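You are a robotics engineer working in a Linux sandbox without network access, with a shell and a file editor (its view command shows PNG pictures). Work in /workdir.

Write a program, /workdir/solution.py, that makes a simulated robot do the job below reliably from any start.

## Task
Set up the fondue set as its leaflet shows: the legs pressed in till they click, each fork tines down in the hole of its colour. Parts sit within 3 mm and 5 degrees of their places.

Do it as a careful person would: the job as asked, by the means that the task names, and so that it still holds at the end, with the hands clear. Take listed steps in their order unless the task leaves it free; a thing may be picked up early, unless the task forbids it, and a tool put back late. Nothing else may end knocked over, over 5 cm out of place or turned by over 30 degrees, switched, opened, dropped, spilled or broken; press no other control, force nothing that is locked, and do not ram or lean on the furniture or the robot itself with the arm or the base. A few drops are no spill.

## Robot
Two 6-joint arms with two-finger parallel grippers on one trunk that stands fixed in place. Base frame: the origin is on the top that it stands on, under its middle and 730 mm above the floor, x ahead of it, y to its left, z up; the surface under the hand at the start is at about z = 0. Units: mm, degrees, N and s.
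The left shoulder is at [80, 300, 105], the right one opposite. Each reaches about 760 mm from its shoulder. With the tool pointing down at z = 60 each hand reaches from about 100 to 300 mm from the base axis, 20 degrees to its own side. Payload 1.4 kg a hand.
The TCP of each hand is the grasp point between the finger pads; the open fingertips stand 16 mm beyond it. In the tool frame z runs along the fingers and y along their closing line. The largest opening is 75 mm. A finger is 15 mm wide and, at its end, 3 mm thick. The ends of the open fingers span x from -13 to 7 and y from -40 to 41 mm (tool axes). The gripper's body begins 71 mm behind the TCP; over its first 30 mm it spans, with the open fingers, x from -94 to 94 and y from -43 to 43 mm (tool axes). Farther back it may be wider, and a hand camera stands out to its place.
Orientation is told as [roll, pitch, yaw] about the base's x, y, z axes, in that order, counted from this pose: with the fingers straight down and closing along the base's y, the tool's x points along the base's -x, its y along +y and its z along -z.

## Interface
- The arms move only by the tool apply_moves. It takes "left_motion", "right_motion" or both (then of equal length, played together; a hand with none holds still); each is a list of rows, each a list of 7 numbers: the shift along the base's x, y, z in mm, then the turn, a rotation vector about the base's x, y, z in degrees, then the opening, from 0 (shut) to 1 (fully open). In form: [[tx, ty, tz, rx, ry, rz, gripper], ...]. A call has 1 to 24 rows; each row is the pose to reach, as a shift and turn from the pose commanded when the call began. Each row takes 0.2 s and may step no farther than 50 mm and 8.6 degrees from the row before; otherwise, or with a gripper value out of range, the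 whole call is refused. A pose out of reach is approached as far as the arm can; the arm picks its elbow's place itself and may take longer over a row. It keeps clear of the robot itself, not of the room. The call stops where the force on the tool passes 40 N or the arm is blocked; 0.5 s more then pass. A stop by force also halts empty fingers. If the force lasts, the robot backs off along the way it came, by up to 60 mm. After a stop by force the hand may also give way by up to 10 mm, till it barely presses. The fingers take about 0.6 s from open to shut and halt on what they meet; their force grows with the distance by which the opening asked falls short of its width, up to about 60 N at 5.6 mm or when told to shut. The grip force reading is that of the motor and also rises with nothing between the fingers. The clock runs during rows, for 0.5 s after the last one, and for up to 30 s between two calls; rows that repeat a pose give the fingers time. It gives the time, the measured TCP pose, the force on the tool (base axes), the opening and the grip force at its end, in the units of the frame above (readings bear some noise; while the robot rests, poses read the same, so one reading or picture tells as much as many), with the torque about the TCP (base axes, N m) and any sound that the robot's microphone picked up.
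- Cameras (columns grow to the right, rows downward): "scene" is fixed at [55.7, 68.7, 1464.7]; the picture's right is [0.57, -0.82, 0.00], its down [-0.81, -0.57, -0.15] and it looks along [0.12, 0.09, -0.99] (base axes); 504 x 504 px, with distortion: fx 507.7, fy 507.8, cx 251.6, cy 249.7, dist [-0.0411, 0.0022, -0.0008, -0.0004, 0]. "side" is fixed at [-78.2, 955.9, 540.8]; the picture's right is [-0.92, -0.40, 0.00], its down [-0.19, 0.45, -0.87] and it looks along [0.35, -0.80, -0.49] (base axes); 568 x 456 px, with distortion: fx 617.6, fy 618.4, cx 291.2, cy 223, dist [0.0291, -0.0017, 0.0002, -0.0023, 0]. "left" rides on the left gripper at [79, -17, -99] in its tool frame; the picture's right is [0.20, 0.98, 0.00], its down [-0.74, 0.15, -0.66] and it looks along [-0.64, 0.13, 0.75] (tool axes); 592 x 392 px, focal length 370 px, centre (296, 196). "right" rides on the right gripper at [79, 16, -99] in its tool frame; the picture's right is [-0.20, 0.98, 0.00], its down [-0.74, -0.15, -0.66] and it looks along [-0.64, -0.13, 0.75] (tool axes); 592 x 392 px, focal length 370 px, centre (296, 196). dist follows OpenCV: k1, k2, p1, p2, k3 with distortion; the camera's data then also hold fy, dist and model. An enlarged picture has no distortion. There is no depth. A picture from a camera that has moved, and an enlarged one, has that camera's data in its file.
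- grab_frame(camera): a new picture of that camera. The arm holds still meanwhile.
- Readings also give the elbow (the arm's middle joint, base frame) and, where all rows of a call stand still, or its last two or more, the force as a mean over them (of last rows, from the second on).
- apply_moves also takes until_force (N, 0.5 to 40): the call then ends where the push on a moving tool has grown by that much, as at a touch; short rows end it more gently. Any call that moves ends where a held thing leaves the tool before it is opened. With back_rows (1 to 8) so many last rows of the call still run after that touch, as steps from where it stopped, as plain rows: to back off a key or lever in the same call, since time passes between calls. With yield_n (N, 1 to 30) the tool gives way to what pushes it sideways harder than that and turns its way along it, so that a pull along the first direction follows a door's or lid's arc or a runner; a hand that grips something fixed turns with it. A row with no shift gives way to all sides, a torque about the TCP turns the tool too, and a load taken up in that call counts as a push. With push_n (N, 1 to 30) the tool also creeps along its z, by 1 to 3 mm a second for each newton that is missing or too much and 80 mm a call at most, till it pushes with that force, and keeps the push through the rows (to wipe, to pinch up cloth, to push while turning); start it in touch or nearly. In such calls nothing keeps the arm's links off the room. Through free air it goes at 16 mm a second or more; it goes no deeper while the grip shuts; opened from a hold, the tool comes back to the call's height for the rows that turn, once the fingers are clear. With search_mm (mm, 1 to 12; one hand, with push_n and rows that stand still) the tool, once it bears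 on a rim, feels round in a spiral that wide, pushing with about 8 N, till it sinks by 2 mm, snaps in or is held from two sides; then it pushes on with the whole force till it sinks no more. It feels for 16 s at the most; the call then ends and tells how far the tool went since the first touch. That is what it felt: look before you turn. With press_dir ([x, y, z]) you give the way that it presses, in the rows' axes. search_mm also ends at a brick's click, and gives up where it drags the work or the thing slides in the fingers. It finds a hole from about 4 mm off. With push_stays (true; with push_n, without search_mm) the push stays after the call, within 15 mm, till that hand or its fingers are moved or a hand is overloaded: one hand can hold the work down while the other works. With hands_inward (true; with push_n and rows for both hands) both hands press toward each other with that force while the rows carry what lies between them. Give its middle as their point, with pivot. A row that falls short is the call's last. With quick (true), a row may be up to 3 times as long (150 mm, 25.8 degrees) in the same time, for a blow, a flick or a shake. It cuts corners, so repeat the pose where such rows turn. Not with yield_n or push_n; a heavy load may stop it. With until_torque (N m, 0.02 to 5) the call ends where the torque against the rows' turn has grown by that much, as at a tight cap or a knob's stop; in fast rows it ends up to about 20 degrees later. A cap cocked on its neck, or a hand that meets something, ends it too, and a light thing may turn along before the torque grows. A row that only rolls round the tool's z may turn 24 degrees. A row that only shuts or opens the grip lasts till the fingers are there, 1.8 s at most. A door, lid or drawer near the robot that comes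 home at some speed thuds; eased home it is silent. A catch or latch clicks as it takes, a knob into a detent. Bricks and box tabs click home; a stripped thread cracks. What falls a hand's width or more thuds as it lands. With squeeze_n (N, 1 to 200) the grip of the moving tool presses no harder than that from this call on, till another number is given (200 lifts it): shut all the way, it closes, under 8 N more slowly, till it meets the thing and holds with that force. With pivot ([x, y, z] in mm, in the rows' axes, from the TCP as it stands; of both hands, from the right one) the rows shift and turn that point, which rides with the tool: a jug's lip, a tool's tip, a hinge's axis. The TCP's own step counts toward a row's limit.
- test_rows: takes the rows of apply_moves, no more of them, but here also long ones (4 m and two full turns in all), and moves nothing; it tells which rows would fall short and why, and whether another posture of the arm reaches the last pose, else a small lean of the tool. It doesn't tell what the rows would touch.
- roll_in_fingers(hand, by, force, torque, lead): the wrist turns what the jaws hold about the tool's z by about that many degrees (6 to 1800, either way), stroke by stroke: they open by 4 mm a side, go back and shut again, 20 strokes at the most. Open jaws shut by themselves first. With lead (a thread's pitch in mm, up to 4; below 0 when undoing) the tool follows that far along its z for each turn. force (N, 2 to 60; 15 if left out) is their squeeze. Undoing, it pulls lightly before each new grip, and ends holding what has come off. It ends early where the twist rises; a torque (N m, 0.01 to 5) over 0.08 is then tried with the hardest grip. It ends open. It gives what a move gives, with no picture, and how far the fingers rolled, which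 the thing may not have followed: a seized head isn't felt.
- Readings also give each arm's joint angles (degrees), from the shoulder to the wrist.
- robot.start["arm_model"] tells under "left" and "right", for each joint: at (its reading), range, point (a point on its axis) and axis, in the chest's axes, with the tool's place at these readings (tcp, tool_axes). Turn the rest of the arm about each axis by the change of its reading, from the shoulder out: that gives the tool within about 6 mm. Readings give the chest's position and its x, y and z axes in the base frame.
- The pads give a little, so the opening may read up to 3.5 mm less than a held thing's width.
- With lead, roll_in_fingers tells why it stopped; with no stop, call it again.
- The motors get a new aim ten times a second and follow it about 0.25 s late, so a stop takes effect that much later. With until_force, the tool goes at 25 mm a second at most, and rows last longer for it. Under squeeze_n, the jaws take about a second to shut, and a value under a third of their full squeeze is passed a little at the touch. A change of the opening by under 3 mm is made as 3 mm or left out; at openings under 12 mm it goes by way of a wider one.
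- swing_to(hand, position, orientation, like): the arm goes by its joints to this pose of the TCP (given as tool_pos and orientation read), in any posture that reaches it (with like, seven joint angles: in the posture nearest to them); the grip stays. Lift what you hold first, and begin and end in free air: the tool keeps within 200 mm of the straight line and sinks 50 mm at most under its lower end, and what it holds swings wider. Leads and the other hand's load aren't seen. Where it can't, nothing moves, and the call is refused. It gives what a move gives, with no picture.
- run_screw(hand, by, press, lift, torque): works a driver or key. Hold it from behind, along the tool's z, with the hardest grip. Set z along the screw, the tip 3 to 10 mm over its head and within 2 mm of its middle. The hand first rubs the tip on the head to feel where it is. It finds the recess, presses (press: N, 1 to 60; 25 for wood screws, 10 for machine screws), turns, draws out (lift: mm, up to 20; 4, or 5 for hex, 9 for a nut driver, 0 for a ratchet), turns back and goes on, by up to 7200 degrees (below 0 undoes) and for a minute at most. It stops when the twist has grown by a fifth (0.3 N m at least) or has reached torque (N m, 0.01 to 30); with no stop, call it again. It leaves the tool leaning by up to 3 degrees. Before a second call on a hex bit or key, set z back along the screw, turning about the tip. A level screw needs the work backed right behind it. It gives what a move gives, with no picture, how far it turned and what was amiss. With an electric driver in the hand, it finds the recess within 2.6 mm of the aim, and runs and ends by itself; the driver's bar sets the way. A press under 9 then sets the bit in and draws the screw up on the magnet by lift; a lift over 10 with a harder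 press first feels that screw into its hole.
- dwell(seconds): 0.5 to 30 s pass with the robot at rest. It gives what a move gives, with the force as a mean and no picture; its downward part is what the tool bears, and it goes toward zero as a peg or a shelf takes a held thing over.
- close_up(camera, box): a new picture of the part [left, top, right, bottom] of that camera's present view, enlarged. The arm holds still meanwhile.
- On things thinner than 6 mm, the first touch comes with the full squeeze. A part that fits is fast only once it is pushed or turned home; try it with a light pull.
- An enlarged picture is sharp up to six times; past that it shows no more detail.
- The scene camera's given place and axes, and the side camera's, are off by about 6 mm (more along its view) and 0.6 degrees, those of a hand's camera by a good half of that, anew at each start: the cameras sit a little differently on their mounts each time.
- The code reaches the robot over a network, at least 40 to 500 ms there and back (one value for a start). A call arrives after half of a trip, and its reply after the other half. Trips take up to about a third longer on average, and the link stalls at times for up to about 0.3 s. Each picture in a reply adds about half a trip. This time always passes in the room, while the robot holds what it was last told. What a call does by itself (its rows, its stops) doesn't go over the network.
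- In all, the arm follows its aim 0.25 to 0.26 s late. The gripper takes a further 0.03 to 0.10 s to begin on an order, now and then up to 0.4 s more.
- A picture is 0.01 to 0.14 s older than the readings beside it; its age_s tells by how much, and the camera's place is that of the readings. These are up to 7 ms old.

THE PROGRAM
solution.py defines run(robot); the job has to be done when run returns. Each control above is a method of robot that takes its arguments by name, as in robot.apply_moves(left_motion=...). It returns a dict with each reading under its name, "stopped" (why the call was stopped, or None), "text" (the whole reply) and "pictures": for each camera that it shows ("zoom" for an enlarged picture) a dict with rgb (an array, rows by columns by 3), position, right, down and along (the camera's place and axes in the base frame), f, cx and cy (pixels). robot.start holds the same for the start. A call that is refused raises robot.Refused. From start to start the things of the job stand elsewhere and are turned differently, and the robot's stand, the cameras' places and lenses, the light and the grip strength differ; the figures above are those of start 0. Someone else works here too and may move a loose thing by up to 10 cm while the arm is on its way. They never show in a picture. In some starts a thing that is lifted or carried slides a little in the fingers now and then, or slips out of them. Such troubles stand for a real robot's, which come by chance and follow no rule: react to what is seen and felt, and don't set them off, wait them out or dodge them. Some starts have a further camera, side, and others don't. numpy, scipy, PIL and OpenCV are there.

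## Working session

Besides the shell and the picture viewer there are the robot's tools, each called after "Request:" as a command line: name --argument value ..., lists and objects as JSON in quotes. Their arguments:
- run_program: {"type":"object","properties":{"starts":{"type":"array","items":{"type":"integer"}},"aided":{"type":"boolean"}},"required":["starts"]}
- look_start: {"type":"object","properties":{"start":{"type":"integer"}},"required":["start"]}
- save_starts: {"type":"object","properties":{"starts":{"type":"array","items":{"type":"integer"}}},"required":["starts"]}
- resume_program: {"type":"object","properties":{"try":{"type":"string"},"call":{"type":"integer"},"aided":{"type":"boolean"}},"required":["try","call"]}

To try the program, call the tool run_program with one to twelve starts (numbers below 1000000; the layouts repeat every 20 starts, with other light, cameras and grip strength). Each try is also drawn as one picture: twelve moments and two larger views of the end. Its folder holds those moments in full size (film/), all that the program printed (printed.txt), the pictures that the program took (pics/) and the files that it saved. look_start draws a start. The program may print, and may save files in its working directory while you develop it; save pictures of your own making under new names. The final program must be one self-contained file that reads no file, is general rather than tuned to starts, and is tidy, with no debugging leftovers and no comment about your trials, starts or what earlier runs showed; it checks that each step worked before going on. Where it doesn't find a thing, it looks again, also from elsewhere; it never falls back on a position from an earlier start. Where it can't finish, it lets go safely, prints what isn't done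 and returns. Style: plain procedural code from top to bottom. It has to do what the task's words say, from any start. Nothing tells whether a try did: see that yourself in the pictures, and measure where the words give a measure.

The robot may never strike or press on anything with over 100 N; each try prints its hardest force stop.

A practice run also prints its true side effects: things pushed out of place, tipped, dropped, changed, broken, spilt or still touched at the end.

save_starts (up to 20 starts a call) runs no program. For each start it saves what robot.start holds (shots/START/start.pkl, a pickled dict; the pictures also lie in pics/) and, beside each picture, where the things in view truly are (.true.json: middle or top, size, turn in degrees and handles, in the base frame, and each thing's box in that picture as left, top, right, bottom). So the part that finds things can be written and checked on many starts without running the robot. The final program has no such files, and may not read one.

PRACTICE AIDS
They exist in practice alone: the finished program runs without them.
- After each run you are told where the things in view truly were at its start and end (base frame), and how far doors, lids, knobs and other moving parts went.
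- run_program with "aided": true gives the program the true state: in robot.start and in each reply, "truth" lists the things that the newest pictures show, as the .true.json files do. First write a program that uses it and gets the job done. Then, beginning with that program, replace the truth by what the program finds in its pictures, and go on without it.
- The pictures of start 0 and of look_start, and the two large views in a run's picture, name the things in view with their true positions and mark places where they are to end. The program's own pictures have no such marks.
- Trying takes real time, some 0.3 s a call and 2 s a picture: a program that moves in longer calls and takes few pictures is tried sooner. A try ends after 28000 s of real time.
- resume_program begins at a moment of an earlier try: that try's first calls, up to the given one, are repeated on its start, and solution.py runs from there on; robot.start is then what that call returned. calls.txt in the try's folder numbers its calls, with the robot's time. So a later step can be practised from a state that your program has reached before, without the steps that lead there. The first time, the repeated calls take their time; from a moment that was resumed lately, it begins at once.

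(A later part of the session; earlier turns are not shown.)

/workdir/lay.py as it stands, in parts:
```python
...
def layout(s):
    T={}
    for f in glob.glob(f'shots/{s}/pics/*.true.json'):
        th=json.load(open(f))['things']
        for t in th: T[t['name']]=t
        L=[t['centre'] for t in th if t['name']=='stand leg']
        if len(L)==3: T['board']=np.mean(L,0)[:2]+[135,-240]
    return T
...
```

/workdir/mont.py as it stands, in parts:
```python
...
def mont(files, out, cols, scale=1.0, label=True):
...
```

```bash
cd /workdir; cat src/d_plan.py src/e_look.py
```

```text
# ------------------------------------------------------------------ keeping clear

# A finger's cross-sections: tool z, least and greatest tool x, thickness.
FINGER = np.array([[-70, -94, 8, 27], [-55, -94, 8, 27], [-30, -35, 8, 17], [0, -13, 7, 6.5], [16, -4, 7, 3]])


def hand_hulls(width):
    """The fingers and the gripper's plate as convex sets of points in the tool's frame, a little enlarged."""
    finger = np.vstack([grid([low - 1, high + 1], [width / 2 - 0.7, width / 2 + thick + 1], [z + 0.7])
                        for z, low, high, thick in FINGER[1:]])
    return [finger, finger * [1, -1, 1], grid([-94, 22], [-70, 70], [-70, -80])]


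def hand_balls(arm, opening):
    """The hand as balls in the tool's frame: x, y, z, radius."""
    balls = []
    for z in (16, 8, 0, -10, -20, -30, -42, -55, -70):
        low, high, thick = (np.interp(z, FINGER[:, 0], FINGER[:, k]) for k in (1, 2, 3))
        sides = np.outer([-1, 1], [opening / 2, opening / 2 + thick]).ravel()
        balls.append(grid(np.linspace(low, high, int((high - low) / 18) + 2), sides, [z], [0]))
    lens = arm['camera'][:3, 3]
    return np.vstack([*balls, grid([-84, -50, -20, 10], [-33, 0, 33], [-80], [11]), grid([-44], [0], [-105, -135], [35]),
                      np.linspace([*lens + [7, 0, -8], 18], [0, 0, -135, 10], 5)])


def put_at(pose, solids):
    return [(pose @ own, *rest) for own, *rest in solids]


def surface_points(solids):
    points = []
    for pose, size, radius, _, low, high in solids:
        outline = circle(radius, 0, int(radius / 5) + 3) if radius else grid([-size[0], size[0]], [-size[1], size[1]], [0])
        points += [carry(pose, outline + UP * z) for z in np.linspace(low, high, int((high - low) / 30) + 2)]
    return np.vstack(points)


def gaps_to(solids, points, far=110.0):
    """The distance of each point from the nearest solid, up to `far`."""
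    flat = points.reshape(-1, 3).astype(np.float32)
    least = np.full(len(flat), far, np.float32)
    for pose, size, radius, hollow, low, high in solids:
        x, y, z = np.float32(pose[:3, :3].T) @ (flat - np.float32(pose[:3, 3])).T
        x, y, up = np.abs(x) - size[0], np.abs(y) - size[1], np.maximum(z - high, low - z)
        near = np.flatnonzero((np.maximum(x, y) < least + radius) & (up < least))
        x, y, up = x[near], y[near], up[near]
        out = np.hypot(np.maximum(x, 0), np.maximum(y, 0)) + np.minimum(np.maximum(x, y), 0)
        side = np.maximum(out - radius, hollow - out)
        least[near] = np.minimum(least[near], np.where(np.minimum(side, up) > 0, np.hypot(side, up), np.maximum(side, up)))
    return least.reshape(points.shape[:-1])


def rod(a, b, radius):
    return swung(frame(a), 2, b - a), np.zeros(2), radius, -1e4, -radius / 2, length(b - a) + radius / 2


def arm_solids(arm):
    """The whole arm where it stands now."""
    tool, joints = tool_now(arm), carry(mount(arm, arm['fit']), link_points(arm, angles_now(arm)))
    hand = [solid(-170, -70, 40, at=(-44, 0)), solid(-90, -30, half=(57, width_now(arm) / 2 + 28), at=(-37, 0)),
            solid(-30, 16, half=(22, width_now(arm) / 2 + 15), at=(-13, 0)),
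            solid(-140, -88, half=(55, 18), at=(50, arm['camera'][1, 3]))]
    return [rod(a, b, 42) for a, b in zip(joints, joints[1:])] + put_at(tool, hand)


def load_solids(arm):
    return put_at(tool_now(arm) @ arm['held'], PARTS[arm['holds']]['solids']) if arm['holds'] else []


def set_solids(job, without=None):
    """The base and the parts, as far as it is known where they are."""
    solids = put_at(job['base'], BASE['solids']) + job['stands']
    for name, pose in job['things'].items():
        solids += [] if name == without else put_at(pose, PARTS[name]['solids'])
    return solids


def obstacles(job, arm, without=None):
    """Everything that this arm has to keep clear of."""
    solids = [solid(-50, 0, half=(2000, 2000)), solid(0, 75, 48), solid(0, 900, 28)]
    for other in job['arms']:
        solids += put_at(mount(other, other['fit']) @ frame(other['foot']), [solid(0, 135, 42), solid(0, 6, half=(36, 100))])
        solids += [] if other is arm else arm_solids(other) + load_solids(other)
    return solids + put_at(job['board'], SURROUNDINGS) + set_solids(job, without)


def arm_gaps(arm, q, solids, balls):
    """For motor angles q: the gaps between the solids or the upper arm and each of the hand's balls, then the links'."""
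    joints = carry(mount(arm, arm['fit']), link_points(arm, q))
    hand = carry(true_tool(arm, q), balls[:, :3])
    links = np.einsum('pj,njk->npk', [[0, 1, 0, 0], [0, .7, .3, 0], [0, .35, .65, 0], [0, 0, 1, 0], [0, 0, 0, 1]], joints)
    upper, rest = joints[:, 1:2] - joints[:, :1], hand - joints[:, :1]
    share = np.clip((rest * upper).sum(-1) / (upper ** 2).sum(-1), 0, 1)
    own = length(rest - share[..., None] * upper) - 38
    return np.c_[np.minimum(gaps_to(solids, hand), own) - balls[:, 3], gaps_to(solids, links) - 42]


def merit(arm, tools, solids, opening, rise):
    """How well the hand can stand at each pose and up to `rise` above it: about 1 is good, under 0 impossible."""
    shape, tools = tools.shape[:-2], tools.reshape(-1, 4, 4)
    q = np.stack([motor_angles(arm, raised(tools, height)) for height in (0, rise / 3, rise)])
    value = np.minimum((joint_room(arm, q).min(0) - 1) / 5, 1)
    balls, able = hand_balls(arm, opening), np.flatnonzero(value > 0)
    wanted = np.r_[np.minimum(1.5 + length(balls[:, :3] - FINGERTIP - balls[:, :3] * [0, 1, 0]) / 10, 10), [15] * 5]
    for level in q:
        if len(able):
            room = (arm_gaps(arm, level[able], solids, balls) / wanted).min(1)
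            value[able] = np.minimum(value[able], (room - 0.25) / 0.75)
            able = able[value[able] > 0]
    awkward = (np.abs(q[0, :, 5]) / 400 + np.abs(q[0, :, 4] - 90) / 400)
    return np.where(value > 0, value * (1 - awkward), -1).reshape(shape)


def route(job, arm, goal):
    """Motor angles, closely spaced, along the clearest of some ways from the present command to `goal`."""
    start, solids = backward(arm, arm['command']), obstacles(job, arm)
    balls = hand_balls(arm, max(arm['opening'], width_now(arm) * bool(arm['holds'])))
    balls = balls[(balls[:, 3] > 0) | (np.arange(len(balls)) % 3 == 0) | (balls[:, 2] > 10)]
    if arm['holds']:
        load = carry(arm['held'], surface_points(PARTS[arm['holds']]['solids']))
        balls = np.vstack([balls, np.c_[load, np.zeros(len(load))]])
    ends = arm_gaps(arm, np.array([start, goal]), solids, balls).min(1)
    best = None
    for up, inward, early in [(0, 0, 0.3), *grid([40, 80, 130, 200], [0, 70, -50], [0.15, 0])]:
        tools = forward(arm, np.array([start + (goal - start) * early, goal - (goal - start) * early]))
        shifts = UP * up - inward * unit((tools[:, :3, 3] - arm['foot']) * [1, 1, 0])
        corners = backward(arm, frame(shifts) @ tools)
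        if corners[:, 2].min() < 0:
            continue
        corners = np.vstack([start, np.clip(corners, arm['limits'][:, 0] + 1, arm['limits'][:, 1] - 1), goal])
        dense = np.vstack([np.linspace(a, b, count, endpoint=False)
                           for a, b, count in zip(corners, corners[1:], (9, 24, 9))] + [goal])
        way = np.r_[0, np.cumsum(length(np.diff(forward(arm, dense)[:, :3, 3], axis=0)))]
        gaps = arm_gaps(arm, dense, solids, balls).min(1)
        wanted = np.minimum(np.minimum(ends[0] + way / 3, ends[1] + (way[-1] - way) / 3), 28)
        short = max((wanted - gaps).max(), 0)
        cost = way[-1] + 25 * short + 1e4 * (gaps < np.minimum(wanted - 2, 6)).any()
        if best is None or cost < best[0]:
            best = cost, dense
        if short < 3 and cost == best[0]:
            break
    note('route', best and best[0], 'ends', ends, 'tried', up, inward, early)  # dbg
    if best is None or best[0] > 1e4:
        raise Failed('there is no free way for the arm')
    return best[1]


def travel(job, arm, tool, speed=35.0):
    goal = motor_angles(arm, tool)
    if joint_room(arm, goal) < 0:
        raise Failed('a pose is out of reach')
    play(arm, paced(arm, route(job, arm, goal), speed))
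    rebase(arm)


def grasp_merits(job, arm, name, pose, placing):
    """Tool poses and their merits, by spin and grasp, for taking the part at `pose` or for leaving it there."""
    part = PARTS[name]
    tools = pose @ part['spins'][:, None] @ np.array([tool for tool, _ in part['grasps']])
    solids = obstacles(job, arm, name)
    if placing:
        return tools, merit(arm, tools, solids, part['width'] + 8, part['entry'] + 20)
    return tools, merit(arm, tools, solids + put_at(pose, part['solids']), part['opening'], part['rise'])


# ------------------------------------------------------------------ looking with the hands

def viewpoints(job, arm, target, distances, room, without=None):
    """Reachable tool poses, `room` clear of everything, from which the camera sees `target`; with motor angles and eyes."""
    yaw, pitch, roll, distance = grid(range(-105, 106, 15), (-10, 0, 8, 16, 26, 38, 52, 66), (-25, 0, 25), distances).T
    turns = about('z', heading(target - arm['foot'])) @ about('y', -pitch) @ about('x', roll) @ tilt(yaw)
    cameras = turns @ hand_camera(arm)
    eyes = target - cameras[:, :3, :3] @ unit(np.array([0, -0.22, 1])) * distance[:, None]
    tools = frame(eyes - cameras[:, :3, 3]) @ turns
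    q = motor_angles(arm, tools)
    able = np.flatnonzero((joint_room(arm, q) > 4) & (eyes[:, 2] > target[2] + 0.3 * distance))
    able = able[arm_gaps(arm, q[able], obstacles(job, arm), hand_balls(arm, arm['opening'])).min(1) > room]
    able = able[in_sight(obstacles(job, arm, without) if without else [], eyes[able], target + UP * 3, 1.0)]
    if not len(able):
        raise Failed('there is no place to look from')
    return tools[able], q[able], eyes[able]


def two_viewpoints(job, arm, target, distances, room, without):
    """Two tool poses from which the camera sees `target` from well different sides, the nearer one first."""
    tools, q, eyes = viewpoints(job, arm, target, distances, room, without)
    rays, way = eyes - target, np.abs(q - angles_now(arm)).max(1)
    cost = length(rays) / 100 + np.abs(angle(rays, UP) - 40) / 25 + np.abs(q[:, 4] - 90) / 60 + np.abs(q[:, 5]) / 150
    sides = unit(rays[:, :2])
    pairs = (cost + way / 150)[:, None] + cost + 8 * (sides @ sides.T) ** 2 + np.abs(q[:, None] - q).max(-1) / 150
    return tools[list(np.unravel_index(pairs.argmin(), pairs.shape))]


def behind(job, view, without=None):
    """The view with what may hide the part `without`, or else the base."""
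    solids = set_solids(job, without)[0 if without else len(BASE['solids']):]
    for arm in job['arms']:
        solids += [] if without and arm['holds'] == without else load_solids(arm)
        solids += [] if arm['hand'] == view['hand'] else arm_solids(arm)
    return dict(view, solids=solids)


def base_in(job, view, doubt):
    """The base's pose as it appears in a view whose direction may be off by `doubt` degrees."""
    view, step = behind(job, view), 0.6 if doubt > 3 else 0.3
    turns = np.arange(-doubt, doubt + 0.01, step)
    turns = frame(turn=grid(turns, turns, np.arange(-(doubt // 2), doubt // 2 + 1) * 1.5))
    poses = view['pose'] @ turns @ inverse(view['pose']) @ job['base']
    pose = poses[best_match(view, visible_edges(view, BASE, job['base'])[::2], poses, step * 4).argmax()]
    for reach in (min(doubt, 5), 1.5):
        pose, quality, information = fit_outline([view], BASE, pose, [doubt] * 3 + [doubt / 2.5] * 3, reach)
    return pose, quality, information


def calibrate(job, arm, count):
    """Look at the base from several sides and fit the arm's model to what the camera sees."""
    floor = np.diag([0.4, 0.4, 0.3, 0.1, 0.1, 0.1]) ** 2
    target, sights, tried = carry(job['base'], [[0, -40, 45]])[0], [], []

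    def misses(fit):
        return np.concatenate([weight @ six_of(inverse(job['base']) @ true_tool(arm, q, fit) @ hand_camera(arm, fit) @ seen)
                               for q, seen, weight in sights] + [fit / FIT_SPREAD])

    while len(sights) < count and len(tried) < count + 4:
        tools, q, eyes = viewpoints(job, arm, target, (200, 250, 310), 55 if len(sights) < 2 else 28)
        value = -np.abs(angle(eyes - target, UP) - 25) * 1.2 - np.abs(length(eyes - target) - 230) / 4
        if tried:
            value += length((q[:, None] - tried) * [2, 1, 1, 1, 1.2, 0.5]).min(1) - np.abs(q - tried[-1]).max(1) / 8
        else:
            value -= np.abs(q[:, 5]) + np.abs(q[:, 4] - 90)
        travel(job, arm, tools[value.argmax()])
        view = hand_view(arm)
        tried.append(view['angles'])
        pose, quality, information = base_in(job, view, 12 if len(sights) < 2 else 8 if len(sights) < 4 else 3)
        note('calibrate', arm['hand'], view['angles'].round(), quality, six_of(inverse(job['base']) @ pose))  # dbg
        if quality > 0.7:
            weight = np.linalg.cholesky(np.linalg.inv(np.linalg.inv(information + np.eye(6) * 0.01) + floor)).T
            sights.append((view['angles'], inverse(view['pose']) @ pose, weight))
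            arm['fit'] = least_squares(misses, arm['fit']).x
    if len(sights) < count / 2:
        raise Failed(f"the {arm['hand']} hand's camera can't make out the base")
    note('fit', arm['fit'], misses(arm['fit'])[:-18].reshape(-1, 6).std(0))  # dbg
    mark('arm', {k: v for k, v in arm.items() if k not in ('robot', 'reply')})  # dbg


def middle_of(name, pose):
    return carry(pose, [[0, 0, PARTS[name]['middle']]])[0]


def part_in(job, views, name, guess, spread):
    """A loose part's pose in some views, and how well its outline matches."""
    views, axes = [behind(job, view, name) for view in views], frame(middle_of(name, guess))
    pose, match = search_pose(views, PARTS[name], guess, spread, axes)
    pose, quality, _ = fit_outline(views, PARTS[name], guess, np.array(spread) / 2, 1.5, axes, pose)
    note('part', name, match, quality, six_of(inverse(axes) @ pose @ inverse(guess) @ axes), pose[:3, 3])  # dbg
    return pose, match


def inspect(job, arm, name, guess):
    """Look at a part from two sides. Returns its pose, or None if it isn't near `guess`."""
    kind, views = PARTS[name]['kind'], []
    job['things'][name] = guess
    distances = (230, 270, 320) if kind in ('pot', 'ring', 'fork') else (170, 210, 270)
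    for tool in two_viewpoints(job, arm, middle_of(name, guess), distances, 22, name):
        travel(job, arm, tool)
        views.append(hand_view(arm))
    lean, turn = 18 if kind in ('cup', 'tin', 'lid') else 4, {'lid': 23, 'pot': 8, 'fork': 5}.get(kind, 0)
    pose, match = part_in(job, views, name, guess, [12, 12, 3 if kind == 'leg' else 10, lean, lean, turn])
    mark('inspect', (name, [(v['id'], v['pose'], v['tool']) for v in views], guess, pose))  # dbg
    return pose


def check_grip(job, arm):
    """Look where the held part sits in the fingers. Returns the view."""
    name, view = arm['holds'], hand_view(arm)
    part, tool, views = PARTS[name], view['tool'], [behind(job, view, name)]
    guess = tool @ arm['held']
    pose, quality, _ = fit_outline(views, part, guess, [1.5, 0.4, 1.5, 0.7, 1.5, 0.7], 2, tool)
    start, match = search_pose(views, part, guess, [9, 0.7, 12, 2, 14, 2], tool)
    slid, better, _ = fit_outline(views, part, guess, [5, 0.5, 6, 1.2, 7, 1.2], 1.5, tool, start)
    note('held', name, quality, six_of(inverse(tool) @ pose @ inverse(arm['held'])), 'or', match, better, six_of(inverse(tool) @ slid @ inverse(arm['held'])))  # dbg
    arm['held'] = inverse(tool) @ (slid if better > quality + 0.1 else pose)
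    return view


def own_error(job, arm):
    """By the carrying hand's camera: the shift from where the base is held to be to where it is for this arm."""
    view = behind(job, check_grip(job, arm))
    pose, quality, _ = fit_outline([view], BASE, job['base'], [1, 1, 0.7, 0.2, 0.2, 0.2], 2.5)
    note('base', quality, six_of(inverse(job['base']) @ pose))  # dbg
    return pose @ inverse(job['base']) if quality > 0.5 else np.eye(4)


def watched_error(job, arm, error, places):
    """The same by the other hand's camera, from these tool poses, or else from where it is."""
    helper, name, views = job['arms'][arm is job['arms'][0]], arm['holds'], []
    believed = tool_now(arm) @ arm['held']
    for tool in places if len(places) else [None]:
        if tool is not None:
            travel(job, helper, tool)
        view = hand_view(helper, np.vstack([carry(job['base'], grid([-75, 75], [HOLE_ROW - 20, HOLE_ROW + 20], [BLOCK_TOP])),
                                            carry(believed, [[0, 0, 90]])]))
        pose, quality, _ = base_in(job, view, 2)
        note('base', quality, six_of(inverse(job['base']) @ pose))  # dbg
        views.append(behind(job, dict(view, pose=job['base'] @ inverse(pose) @ view['pose']), name))
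    guess = inverse(error) @ believed
    axes, spread = frame(middle_of(name, guess)), np.array([2, 2, 1, 1.5, 1.5, 0.5]) * (1 if len(places) else 0.15)
    start, match = search_pose(views, PARTS[name], guess, spread * 2.5, axes)
    pose, quality, _ = fit_outline(views, PARTS[name], guess, spread, 1.2, axes, start)
    note('watched', name, match, quality, six_of(inverse(axes) @ pose @ inverse(guess) @ axes), pose[:3, 3] - guess[:3, 3])  # dbg
    return believed @ inverse(pose)
```

```bash
cd /workdir; cat src/g_steps.py e2.py src/z_dev.py mk.sh show.py lay.py; cat runs/010_start3/notes.txt | cut -c1-400
```

```text
# ------------------------------------------------------------------ taking and placing

def choose_grasp(job, arm, name, goal):
    """The grasp that serves best both where the part is and at `goal`, as a tool pose in the part's frame."""
    tools, taking = grasp_merits(job, arm, name, job['things'][name], False)
    leaving = grasp_merits(job, arm, name, goal, True)[1].max(0)
    least = np.minimum(taking, leaving)
    value = np.where(least > 0, least + 0.3 * (taking + leaving) - [cost for _, cost in PARTS[name]['grasps']], -9)
    best = np.unravel_index(value.argmax(), value.shape)
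    note('grasp', name, [int(b) for b in best], taking[best], leaving[best[1]])  # dbg
    return inverse(job['things'][name]) @ tools[best] if value[best] > -9 else None


def take(job, arm, name, grasp):
    part, pose = PARTS[name], job['things'][name]
    arm['opening'] = part['opening']
    travel(job, arm, raised(pose @ grasp, part['rise'] + 15))
    for height in (part['rise'] - 15, 0):
        pose, match = part_in(job, [hand_view(arm)], name, pose, [3, 3, 0.7, 0.4, 0.4, 0.5])
        job['things'][name] = pose
        rebase(arm)
        glide(arm, raised(pose @ grasp, height), 8)
    side(job, tool_now(arm)[:3, 3])  # dbg
    width = set_opening(arm, 0)
    held = inverse(tool_now(arm)) @ job['things'].pop(name)
    arm.update(holds=name, held=frame([0, -(held @ grasp)[1, 3], 0]) @ held)
    glide(arm, raised(tool_aim(arm), part['rise']), 10)
    rebase(arm)
    check_grip(job, arm)


def turned_like(name, goal, pose):
    """The place `goal`, turned about its own axis as near to `pose` as the part's symmetry allows."""
    turn = heading((inverse(goal) @ pose)[:2, 0])
    return goal @ about('z', turn if PARTS[name]['spins'] is ROUND else 180 * round(turn / 180))


def aim(job, arm, target):
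    """Bring the held part right over its place. Returns that place as this arm has to go for it."""
    name, part = arm['holds'], PARTS[arm['holds']]
    watched, error = angle(tool_now(arm)[:3, 2], -UP) > 48, np.eye(4)
    if watched:
        check_grip(job, arm)
    for count in range(6):
        if watched:
            helper = job['arms'][arm is job['arms'][0]]
            places = two_viewpoints(job, helper, target[:3, 3] + UP * (part['entry'] + 12), (220, 270, 330), 25, name) if count == 0 else []
            error = watched_error(job, arm, error, places)
        else:
            error = own_error(job, arm)
        pose = tool_now(arm) @ arm['held']
        place = turned_like(name, error @ target, pose)
        off = six_of(inverse(place) @ pose)
        note('off', off)  # dbg
        if count and length(off[:2]) < 0.6 and length(off[3:]) < 1:
            break
        rebase(arm)
        glide(arm, raised(place, part['entry'] + 4) @ inverse(arm['held']), 5)
    return place


def lower(arm, place, height):
    """Move the held part down to that height over its place. Returns how far over its place it then is."""
    glide(arm, raised(place, height) @ inverse(arm['held']), 5)
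    note('down', height, six_of(inverse(place) @ tool_now(arm) @ arm['held']))  # dbg
    return (tool_now(arm) @ arm['held'] - place)[2, 3]


def release(job, arm):
    name, part = arm['holds'], PARTS[arm['holds']]
    glide(arm, tool_now(arm), 6)
    job['things'][name] = tool_now(arm) @ arm['held']
    set_opening(arm, part['width'] + 10)
    arm['holds'], tool = None, tool_aim(arm)
    away = -tool[:3, 2] if angle(tool[:3, 2], -UP) > 48 else UP
    glide(arm, frame(away * 42) @ tool, 10)
    rebase(arm)


def leave(job, arm, goal):
    name, part = arm['holds'], PARTS[arm['holds']]
    targets = goal @ part['spins']
    value = merit(arm, raised(targets, 2) @ inverse(arm['held']), obstacles(job, arm), part['width'] + 8, part['entry'] + 20)
    target = targets[value.argmax()]
    travel(job, arm, raised(target @ inverse(arm['held']), part['entry'] + 20))
    place = aim(job, arm, target)
    side(job, goal[:3, 3] + [0, 0, part['entry']])  # dbg
    rebase(arm)
    lower(arm, place, max(part['entry'] - 7, 0))
    if part['kind'] == 'leg':
        arm['clicked'] = False
        for depth in (10, 14, 18, 22):
            lower(arm, place, -depth)
            if arm['clicked']:
                break
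    else:
        over = lower(arm, place, 0 if name == 'tin' else -2)
        for depth in (5, 8, 11):  # dbg
            if name != 'tin' and over + depth < 5: over = lower(arm, place, -depth)  # dbg
    side(job, goal[:3, 3] + [0, 0, part['entry']])  # dbg
    release(job, arm)
def side(job, place, size=45):
    robot = job['robot']
    if 'side' in robot.start['pictures']:
        take_picture(robot, 'side', zoom_box(robot, 'side', read_camera(robot.start['pictures']['side']), grid([-size, size], [-size, size], [-size, size]) + place))
def true_job(robot):
    th = robot.start['truth']; T = {t['name']: t for t in th}
    b = np.mean([t['centre'] for t in th if t['name'] == 'stand leg'], 0)[:2] + [135, -240]
    arms = [describe_arm(robot, h) for h in (('left', 'right') if b[1] > 0 else ('right', 'left'))]
    base = frame([b[0] + 60, b[1] + 25, 0]); things = {}
    for k, n in dict(cup='burner cup', tin='fuel tin', lid='burner lid', ring='pot ring', pot='fondue pot').items():
        t = T[n]; things[k] = frame([*t['centre'][:2], t['foot_top_z'][0]], [0, 0, t['yaw'] + 90])
    for k in range(3): things[f'leg {k+1}'] = frame([b[0] - 135, b[1] + 190 + 50 * k, 12])
    for k, c in enumerate(('yellow', 'blue', 'red', 'green')): things[c + ' fork'] = frame([b[0] - 59 + 89, b[1] - 175 - 42 * k, 27], [0, -90, 0])
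    return dict(robot=robot, arms=arms, base=base, board=base, things=things, stands=[solid(0, 32, half=(16, 70), at=(b[0] - 135, b[1] + 240))])
def run(robot):
    job = true_job(robot); arm = job['arms'][0]
    for a in job['arms']:
        q0 = angles_now(a); q1 = np.array([q0[0], 0, 85, 80, 90, 0.]); q2 = q1.copy(); q2[0] = 100 * np.sign(a['foot'][1]) * a['sign']
        play(a, paced(a, np.vstack([np.linspace(q0, q1, 20), np.linspace(q1, q2, 30)]), 45))
    cam = read_camera(robot.start['pictures']['scene'])
    for x in (210, 510):
        for y in (-450, -150, 150, 450):
            take_picture(robot, 'scene', zoom_box(robot, 'scene', cam, grid([x - 190, x + 190], [y - 190, y + 190], [20])))
    calibrate(job, job['arms'][1], 3); a = job['arms'][1]
    play(a, paced(a, route(job, a, np.array([100 * np.sign(a['foot'][1]) * a['sign'], 0, 85, 80, 90, 0])), 45))
    calibrate(job, arm, 8)
    for name, part in list(PARTS.items())[FIRST:LAST]:
        goal = raised(job['base'] @ part['goal'], 5.5 if name == 'tin' else 0)
        for attempt in range(2):
            try:
                job['things'][name] = inspect(job, arm, name, job['things'][name])
                grasp = choose_grasp(job, arm, name, goal)
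                take(job, arm, name, grasp)
                leave(job, arm, goal)
                job['things'][name] = inspect(job, arm, name, job['things'][name])
                note('placed', six_of(inverse(job['base'] @ part['goal']) @ job['things'][name]))
                break
            except Failed as why:
                note('FAILED', why); arm['holds'] = None; set_opening(arm, 40)
                if part['kind'] in ('fork', 'leg'): break
                take_picture(robot, 'scene')
                c = [t for t in DEV['truth'] if t['name'].split()[-1] == part['kind']][0]; note(c)
                job['things'][name] = frame([*c['centre'][:2], c['centre'][2] - c['size'][2] / 2])
        note('truth', [(t['name'], t['centre'], t['tilt']) for t in DEV.get('truth', []) if t['name'].split()[-1] == part['kind']])
FIRST, LAST = 8, 10


# ---- development harness
import pickle as _pickle, traceback as _tb
np.set_printoptions(precision=2, suppress=True, linewidth=200)
DEV = {'log': [], 'notes': [], 'marks': [], 'n': 0}
def note(*a):
    s = ' '.join(('%.2f' % x) if isinstance(x, (float, np.floating)) else str(x) for x in a)
    DEV['notes'].append('[%d] %s' % (DEV['n'], s))
    if DEV.get('echo'): print(DEV['notes'][-1])
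def extra(reply):
    return ' | '.join(l for l in reply['text'].split('\n') if not l.startswith(('left_', 'right_', 'chest', 'clock', 'left joints', 'right joints', 'truth')))[:400]
def mark(name, data):
    DEV['marks'].append((DEV['n'], name, data))
class Spy:
    def __init__(s, robot):
        s.robot, s.start, s.Refused = robot, robot.start, robot.Refused
        s.keep('start', {}, robot.start)
    def keep(s, name, kw, r):
        r = dict(r)
        r['pictures'] = {c: {k: (cv2.imencode('.png', v[:, :, ::-1])[1] if k == 'rgb' else v) for k, v in p.items()} for c, p in r.get('pictures', {}).items()}
        r['kw'] = kw
        DEV['log'].append((name, r))
    def __getattr__(s, name):
        def call(**kw):
            r = getattr(s.robot, name)(**kw)
            DEV['n'] += 1
            s.keep(name, kw, r)
            if 'truth' in r: DEV['truth'] = r['truth']
            return r
        return call
_run = run
def run(robot):
    try:
        _run(Spy(robot))
    except Exception:
        t = _tb.format_exc(); print(t[-900:]); note(t)
    if not DEV.get('replay'):
        _pickle.dump(DEV['log'], open('log.pkl', 'wb'))
        _pickle.dump(DEV['marks'], open('marks.pkl', 'wb'))
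        open('notes.txt', 'w').write('\n'.join(DEV['notes']) + '\n')
#!/bin/bash
cd /workdir; cat src/[a-x]_*.py "$@" src/z_dev.py > solution.py && python3 -m py_compile solution.py && wc -l solution.py
# usage: show.py run cols scale ids...   (ids may be a-b ranges); draws the last fit of each shape on each picture
from rl import *
R=Run(sys.argv[1]);cols=int(sys.argv[2]);sc=float(sys.argv[3]);have=dict(R.ids());ids=[];plain=False;crop=None
for a in sys.argv[4:]:
    if a=='plain': plain=True
    elif a.startswith('crop='): crop=list(map(int,a[5:].split(',')))
    elif a.startswith('cam='): ids=[i for i in ids if have[i] in a[4:].split(',')]
    elif '-' in a: lo,hi=map(int,a.split('-'));ids+=[i for i in have if lo<=i<=hi]
    else: ids.append(int(a))
ims=[]
for n in ids:
    im=cv2.resize(R.im(n),None,fx=sc,fy=sc,interpolation=cv2.INTER_CUBIC if sc>=1 else cv2.INTER_AREA);fits={}
    for _,k,d in R.marks:
        if k=='fit':
            for f in d:
                if f[0]==n: fits[f[4]]=f
    t=str(n)
    for name,f in fits.items():
        if not plain: dots(im,f[1][f[2]>0],(0,255,0) if name=='base_shape' else (255,0,255),sc,0.8)
        t+=' %s %.2f'%(name[:4],f[5])
    if crop: im=im[int(crop[1]*sc):int(crop[3]*sc),int(crop[0]*sc):int(crop[2]*sc)].copy()
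    cv2.putText(im,t,(3,im.shape[0]-5),0,0.45,(0,0,0),3);cv2.putText(im,t,(3,im.shape[0]-5),0,0.45,(0,255,255),1);ims.append(im)
mont(ims,'v/a.png',cols,1,False);print(ids)
import json,glob,numpy as np,pickle
def layout(s):
    T={}
    for f in glob.glob(f'shots/{s}/pics/*.true.json'):
        th=json.load(open(f))['things']
        for t in th: T[t['name']]=t
        L=[t['centre'] for t in th if t['name']=='stand leg']
        if len(L)==3: T['board']=np.mean(L,0)[:2]+[135,-240]
    return T
if __name__=='__main__':
  for s in range(20):
    T=layout(s);b=T['board']+[64,0]; ax=np.array([60,300 if b[1]>0 else -300])
    print(s,b[:2],'fondue base' in T,' '.join('%s r%d az%d t%d|'%(n.split()[1],np.hypot(*(np.array(T[n]['centre'][:2])-ax)),np.degrees(np.arctan2(*(np.array(T[n]['centre'][:2])-ax)[::-1])),T[n]['tilt']) if n in T else 'NO '+n for n in ('burner cup','fuel tin','burner lid','pot ring','fondue pot')), T['fondue pot']['yaw'])
[1] play left 22 5.10 at [ 11.5 574.7 208.3] lag [-0.05  0.43  1.58] F [-0.2, -3.5, -2.6] w 75.00 0.00 
[2] play right 22 10.40 at [  12.8 -575.8  207.1] lag [ 1.19 -1.34  0.32] F [0.5, 0.6, -0.6] w 75.00 0.10 
[10] route 1148.95 ends [68.   66.13] tried 40.00 0.00 0.15
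[11] play right 24 16.50 at [ 358.6 -488.4  222.4] lag [-128.26 -265.46   19.53] F [0.7, 0.0, 0.6] w 72.00 0.10 stops so far: 1, the hardest at 48 N | stopped in row 17 (right hand): the force on the tool passed its limit at 48 N (the readings are from after the stop); the commanded pose is now the measured one
[11] Traceback (most recent call last):
  File "solution.py", line 1101, in run
    _run(Spy(robot))
    ~~~~^^^^^^^^^^^^
  File "solution.py", line 1045, in run
    calibrate(job, job['arms'][1], 3); a = job['arms'][1]
    ~~~~~~~~~^^^^^^^^^^^^^^^^^^^^^^^^
  File "solution.py", line 838, in calibrate
    travel(job, arm, tools[value.argmax()])
    ~~~~~~^^^^^^^^^^^^^^^^^^^^^^^^^^^^^^^^^
  File "solution.py", line 759, in travel
    play(arm, paced(arm, route(job, arm, goal), speed))
    ~~~~^^^^^^^^^^^^^^^^^^^^^^^^^^^^^^^^^^^^^^^^^^^^^^^
  File "solution.py", line 227, in play
    raise Failed('the arm was stopped on its way')
<run_path>.Failed: the arm was stopped on its way
```

View /workdir/runs/010_start3/film.png

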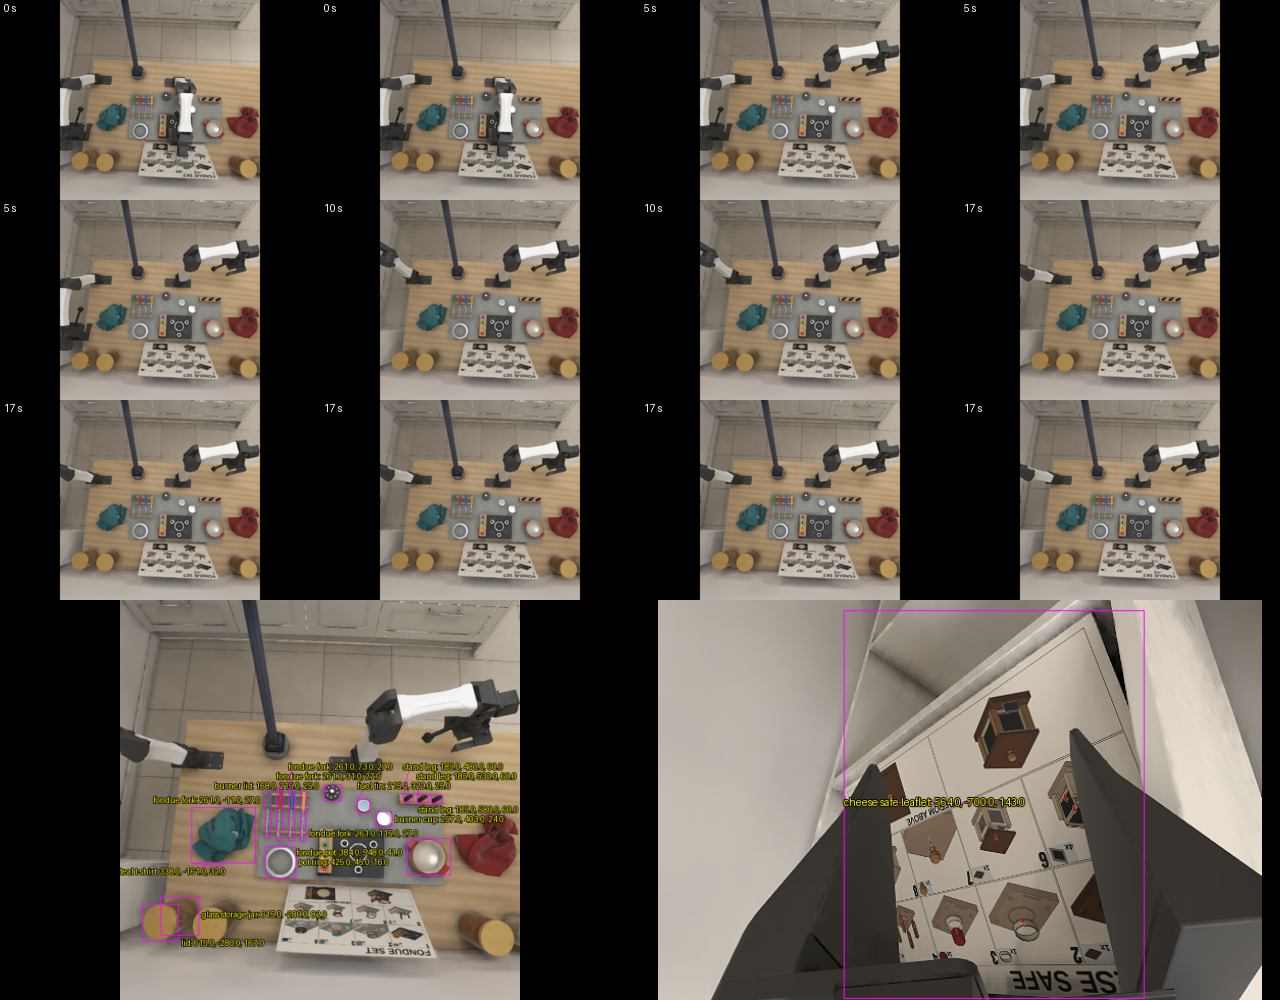

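```bash
cd /workdir; cat mont.py rl.py; ls shots/3/pics; ls runs/010_start3 runs/010_start3/film runs/010_start3/pics; python3 - <<'E'
import json,glob,numpy as np
from lay import layout
known={'burner cup','fuel tin','burner lid','pot ring','fondue pot','stand leg','fondue fork','fondue base','board'}
for s in range(20):
    T=layout(s)
    print(s,T['board'],[(n,[round(v) for v in t['centre']],[round(v) for v in t['size']]) for n,t in T.items() if n not in known and not any(w in n for w in('shirt','napkin','work board','lid'))])
E
```

```text
import sys, cv2, numpy as np
def mont(files, out, cols, scale=1.0, label=True):
    ims=[cv2.imread(f) if isinstance(f,str) else f for f in files]
    ims=[cv2.resize(i,None,fx=scale,fy=scale,interpolation=cv2.INTER_AREA if scale<1 else cv2.INTER_CUBIC) for i in ims]
    h=max(i.shape[0] for i in ims); w=max(i.shape[1] for i in ims)
    rows=(len(ims)+cols-1)//cols
    M=np.zeros((rows*h,cols*w,3),np.uint8)
    for k,i in enumerate(ims):
        r,c=divmod(k,cols)
        M[r*h:r*h+i.shape[0],c*w:c*w+i.shape[1]]=i
        if label:
            t=files[k] if isinstance(files[k],str) else str(k)
            cv2.putText(M,t[-24:],(c*w+3,r*h+12),0,0.4,(0,255,255),1)
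    cv2.imwrite(out,M)
if __name__=='__main__':
    mont(sys.argv[4:],sys.argv[1],int(sys.argv[2]),float(sys.argv[3]))
import pickle,cv2,glob,numpy as np,sys
from mont import mont
exec(open('src/a_core.py').read());exec(open('src/b_vision.py').read())
np.set_printoptions(precision=2,suppress=True,linewidth=200)
DEV={'n':0}
def mark(*a):pass
def note(*a):pass
def rundir(r):
    if isinstance(r,str) and r.startswith('runs'): return r
    r=str(r).split('_');return sorted(glob.glob('runs/%03d_start%s'%(int(r[0]),r[1] if len(r)>1 else '*')))[0]
class Run:
    def __init__(s,r):
        s.d=rundir(r);s.log=pickle.load(open(s.d+'/log.pkl','rb'));s.marks=pickle.load(open(s.d+'/marks.pkl','rb'))
    def pic(s,n,cam=None):
        P=s.log[n][1]['pictures'];p=dict(P[cam] if cam else list(P.values())[0]);p['rgb']=cv2.imdecode(p['rgb'],1)[:,:,::-1].copy();return p
    def im(s,n): return s.pic(n)['rgb'][:,:,::-1].copy()
    def ids(s): return [(i,r['kw'].get('camera')) for i,(n,r) in enumerate(s.log) if i and r['pictures']]
def dots(im,uv,col=(0,255,255),s=1,r=1.0):
    for u in np.reshape(uv,(-1,2)):
        if np.all(np.abs(u)<5000): cv2.circle(im,(int(round(((u[0]+.5)*s-.5)*16)),int(round(((u[1]+.5)*s-.5)*16))),int(16*r),col,-1,cv2.LINE_AA,4)
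000_left.json
000_left.png
000_left.true.json
000_right.json
000_right.png
000_right.true.json
000_scene.json
000_scene.png
000_scene.true.json
000_side.json
000_side.png
000_side.true.json
runs/010_start3:
calls.txt
film
film.png
log.pkl
marks.pkl
notes.txt
pics
printed.txt
solution.py

runs/010_start3/film:
00_0s.png
01_0s.png
02_5s.png
03_5s.png
04_5s.png
05_10s.png
06_10s.png
07_17s.png
08_17s.png
09_17s.png
10_17s.png
11_17s.png

runs/010_start3/pics:
000_left.json
000_left.png
000_right.json
000_right.png
000_scene.json
000_scene.png
000_side.json
000_side.png
005_zoom.json
005_zoom.png
006_zoom.json
006_zoom.png
007_zoom.json
007_zoom.png
008_zoom.json
008_zoom.png
009_zoom.json
009_zoom.png
010_zoom.json
010_zoom.png
011_zoom.json
011_zoom.png
012_zoom.json
012_zoom.png
0 [320. 240.] [('fondue set leaflet', [598, 224, 133], [420, 193, 265])]
1 [ 370. -160.] [('fondue set leaflet', [649, -201, 133], [420, 193, 265])]
2 [320. 240.] [('fondue set leaflet', [595, 240, 133], [420, 193, 265])]
3 [320. 290.] [('fondue set leaflet', [595, 290, 133], [420, 193, 265])]
4 [320. 290.] [('fondue set leaflet', [595, 290, 133], [420, 193, 265])]
5 [320. 290.] [('fondue set leaflet', [598, 290, 133], [420, 193, 265])]
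6 [370. 240.] [('fondue set leaflet', [645, 240, 133], [420, 193, 265])]
7 [370. 190.] []
8 [370. 240.] [('fondue set leaflet', [645, 240, 133], [420, 193, 265])]
9 [320. 290.] [('fondue set leaflet', [595, 290, 133], [420, 193, 265])]
10 [320. 290.] [('fondue set leaflet', [598, 275, 133], [420, 193, 265])]
11 [ 370. -160.] []
12 [320. 290.] [('fondue set leaflet', [595, 290, 133], [420, 193, 265])]
13 [370. 240.] [('fondue set leaflet', [645, 240, 133], [420, 193, 265])]
14 [370. 190.] [('glass storage jar', [665, -230, 82], [100, 100, 164])]
15 [320. 290.] [('fondue set leaflet', [595, 290, 133], [420, 193, 265])]
16 [370. 290.] [('fondue set leaflet', [645, 290, 133], [420, 193, 265])]
17 [370. 240.] [('fondue set leaflet', [645, 240, 133], [420, 193, 265])]
18 [370. 240.] [('fondue set leaflet', [645, 240, 133], [420, 193, 265])]
19 [370. 190.] [('fondue set leaflet', [645, 190, 133], [420, 193, 265])]
```

```bash
cd /workdir; python3 - <<'E'
from mont import mont
import os
fs=[f'shots/{s}/pics/000_side.png' for s in range(20) if os.path.exists(f'shots/{s}/pics/000_side.png')]
print(fs)
mont(fs,'v/a.png',4,0.7)
mont([f'shots/{s}/pics/000_scene.png' for s in range(20)],'v/b.png',5,0.6)
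E
```

```text
['shots/0/pics/000_side.png', 'shots/1/pics/000_side.png', 'shots/2/pics/000_side.png', 'shots/3/pics/000_side.png', 'shots/4/pics/000_side.png', 'shots/5/pics/000_side.png', 'shots/6/pics/000_side.png', 'shots/7/pics/000_side.png', 'shots/8/pics/000_side.png', 'shots/9/pics/000_side.png', 'shots/10/pics/000_side.png', 'shots/11/pics/000_side.png', 'shots/12/pics/000_side.png', 'shots/13/pics/000_side.png', 'shots/14/pics/000_side.png', 'shots/15/pics/000_side.png', 'shots/16/pics/000_side.png', 'shots/17/pics/000_side.png', 'shots/18/pics/000_side.png', 'shots/19/pics/000_side.png']
```

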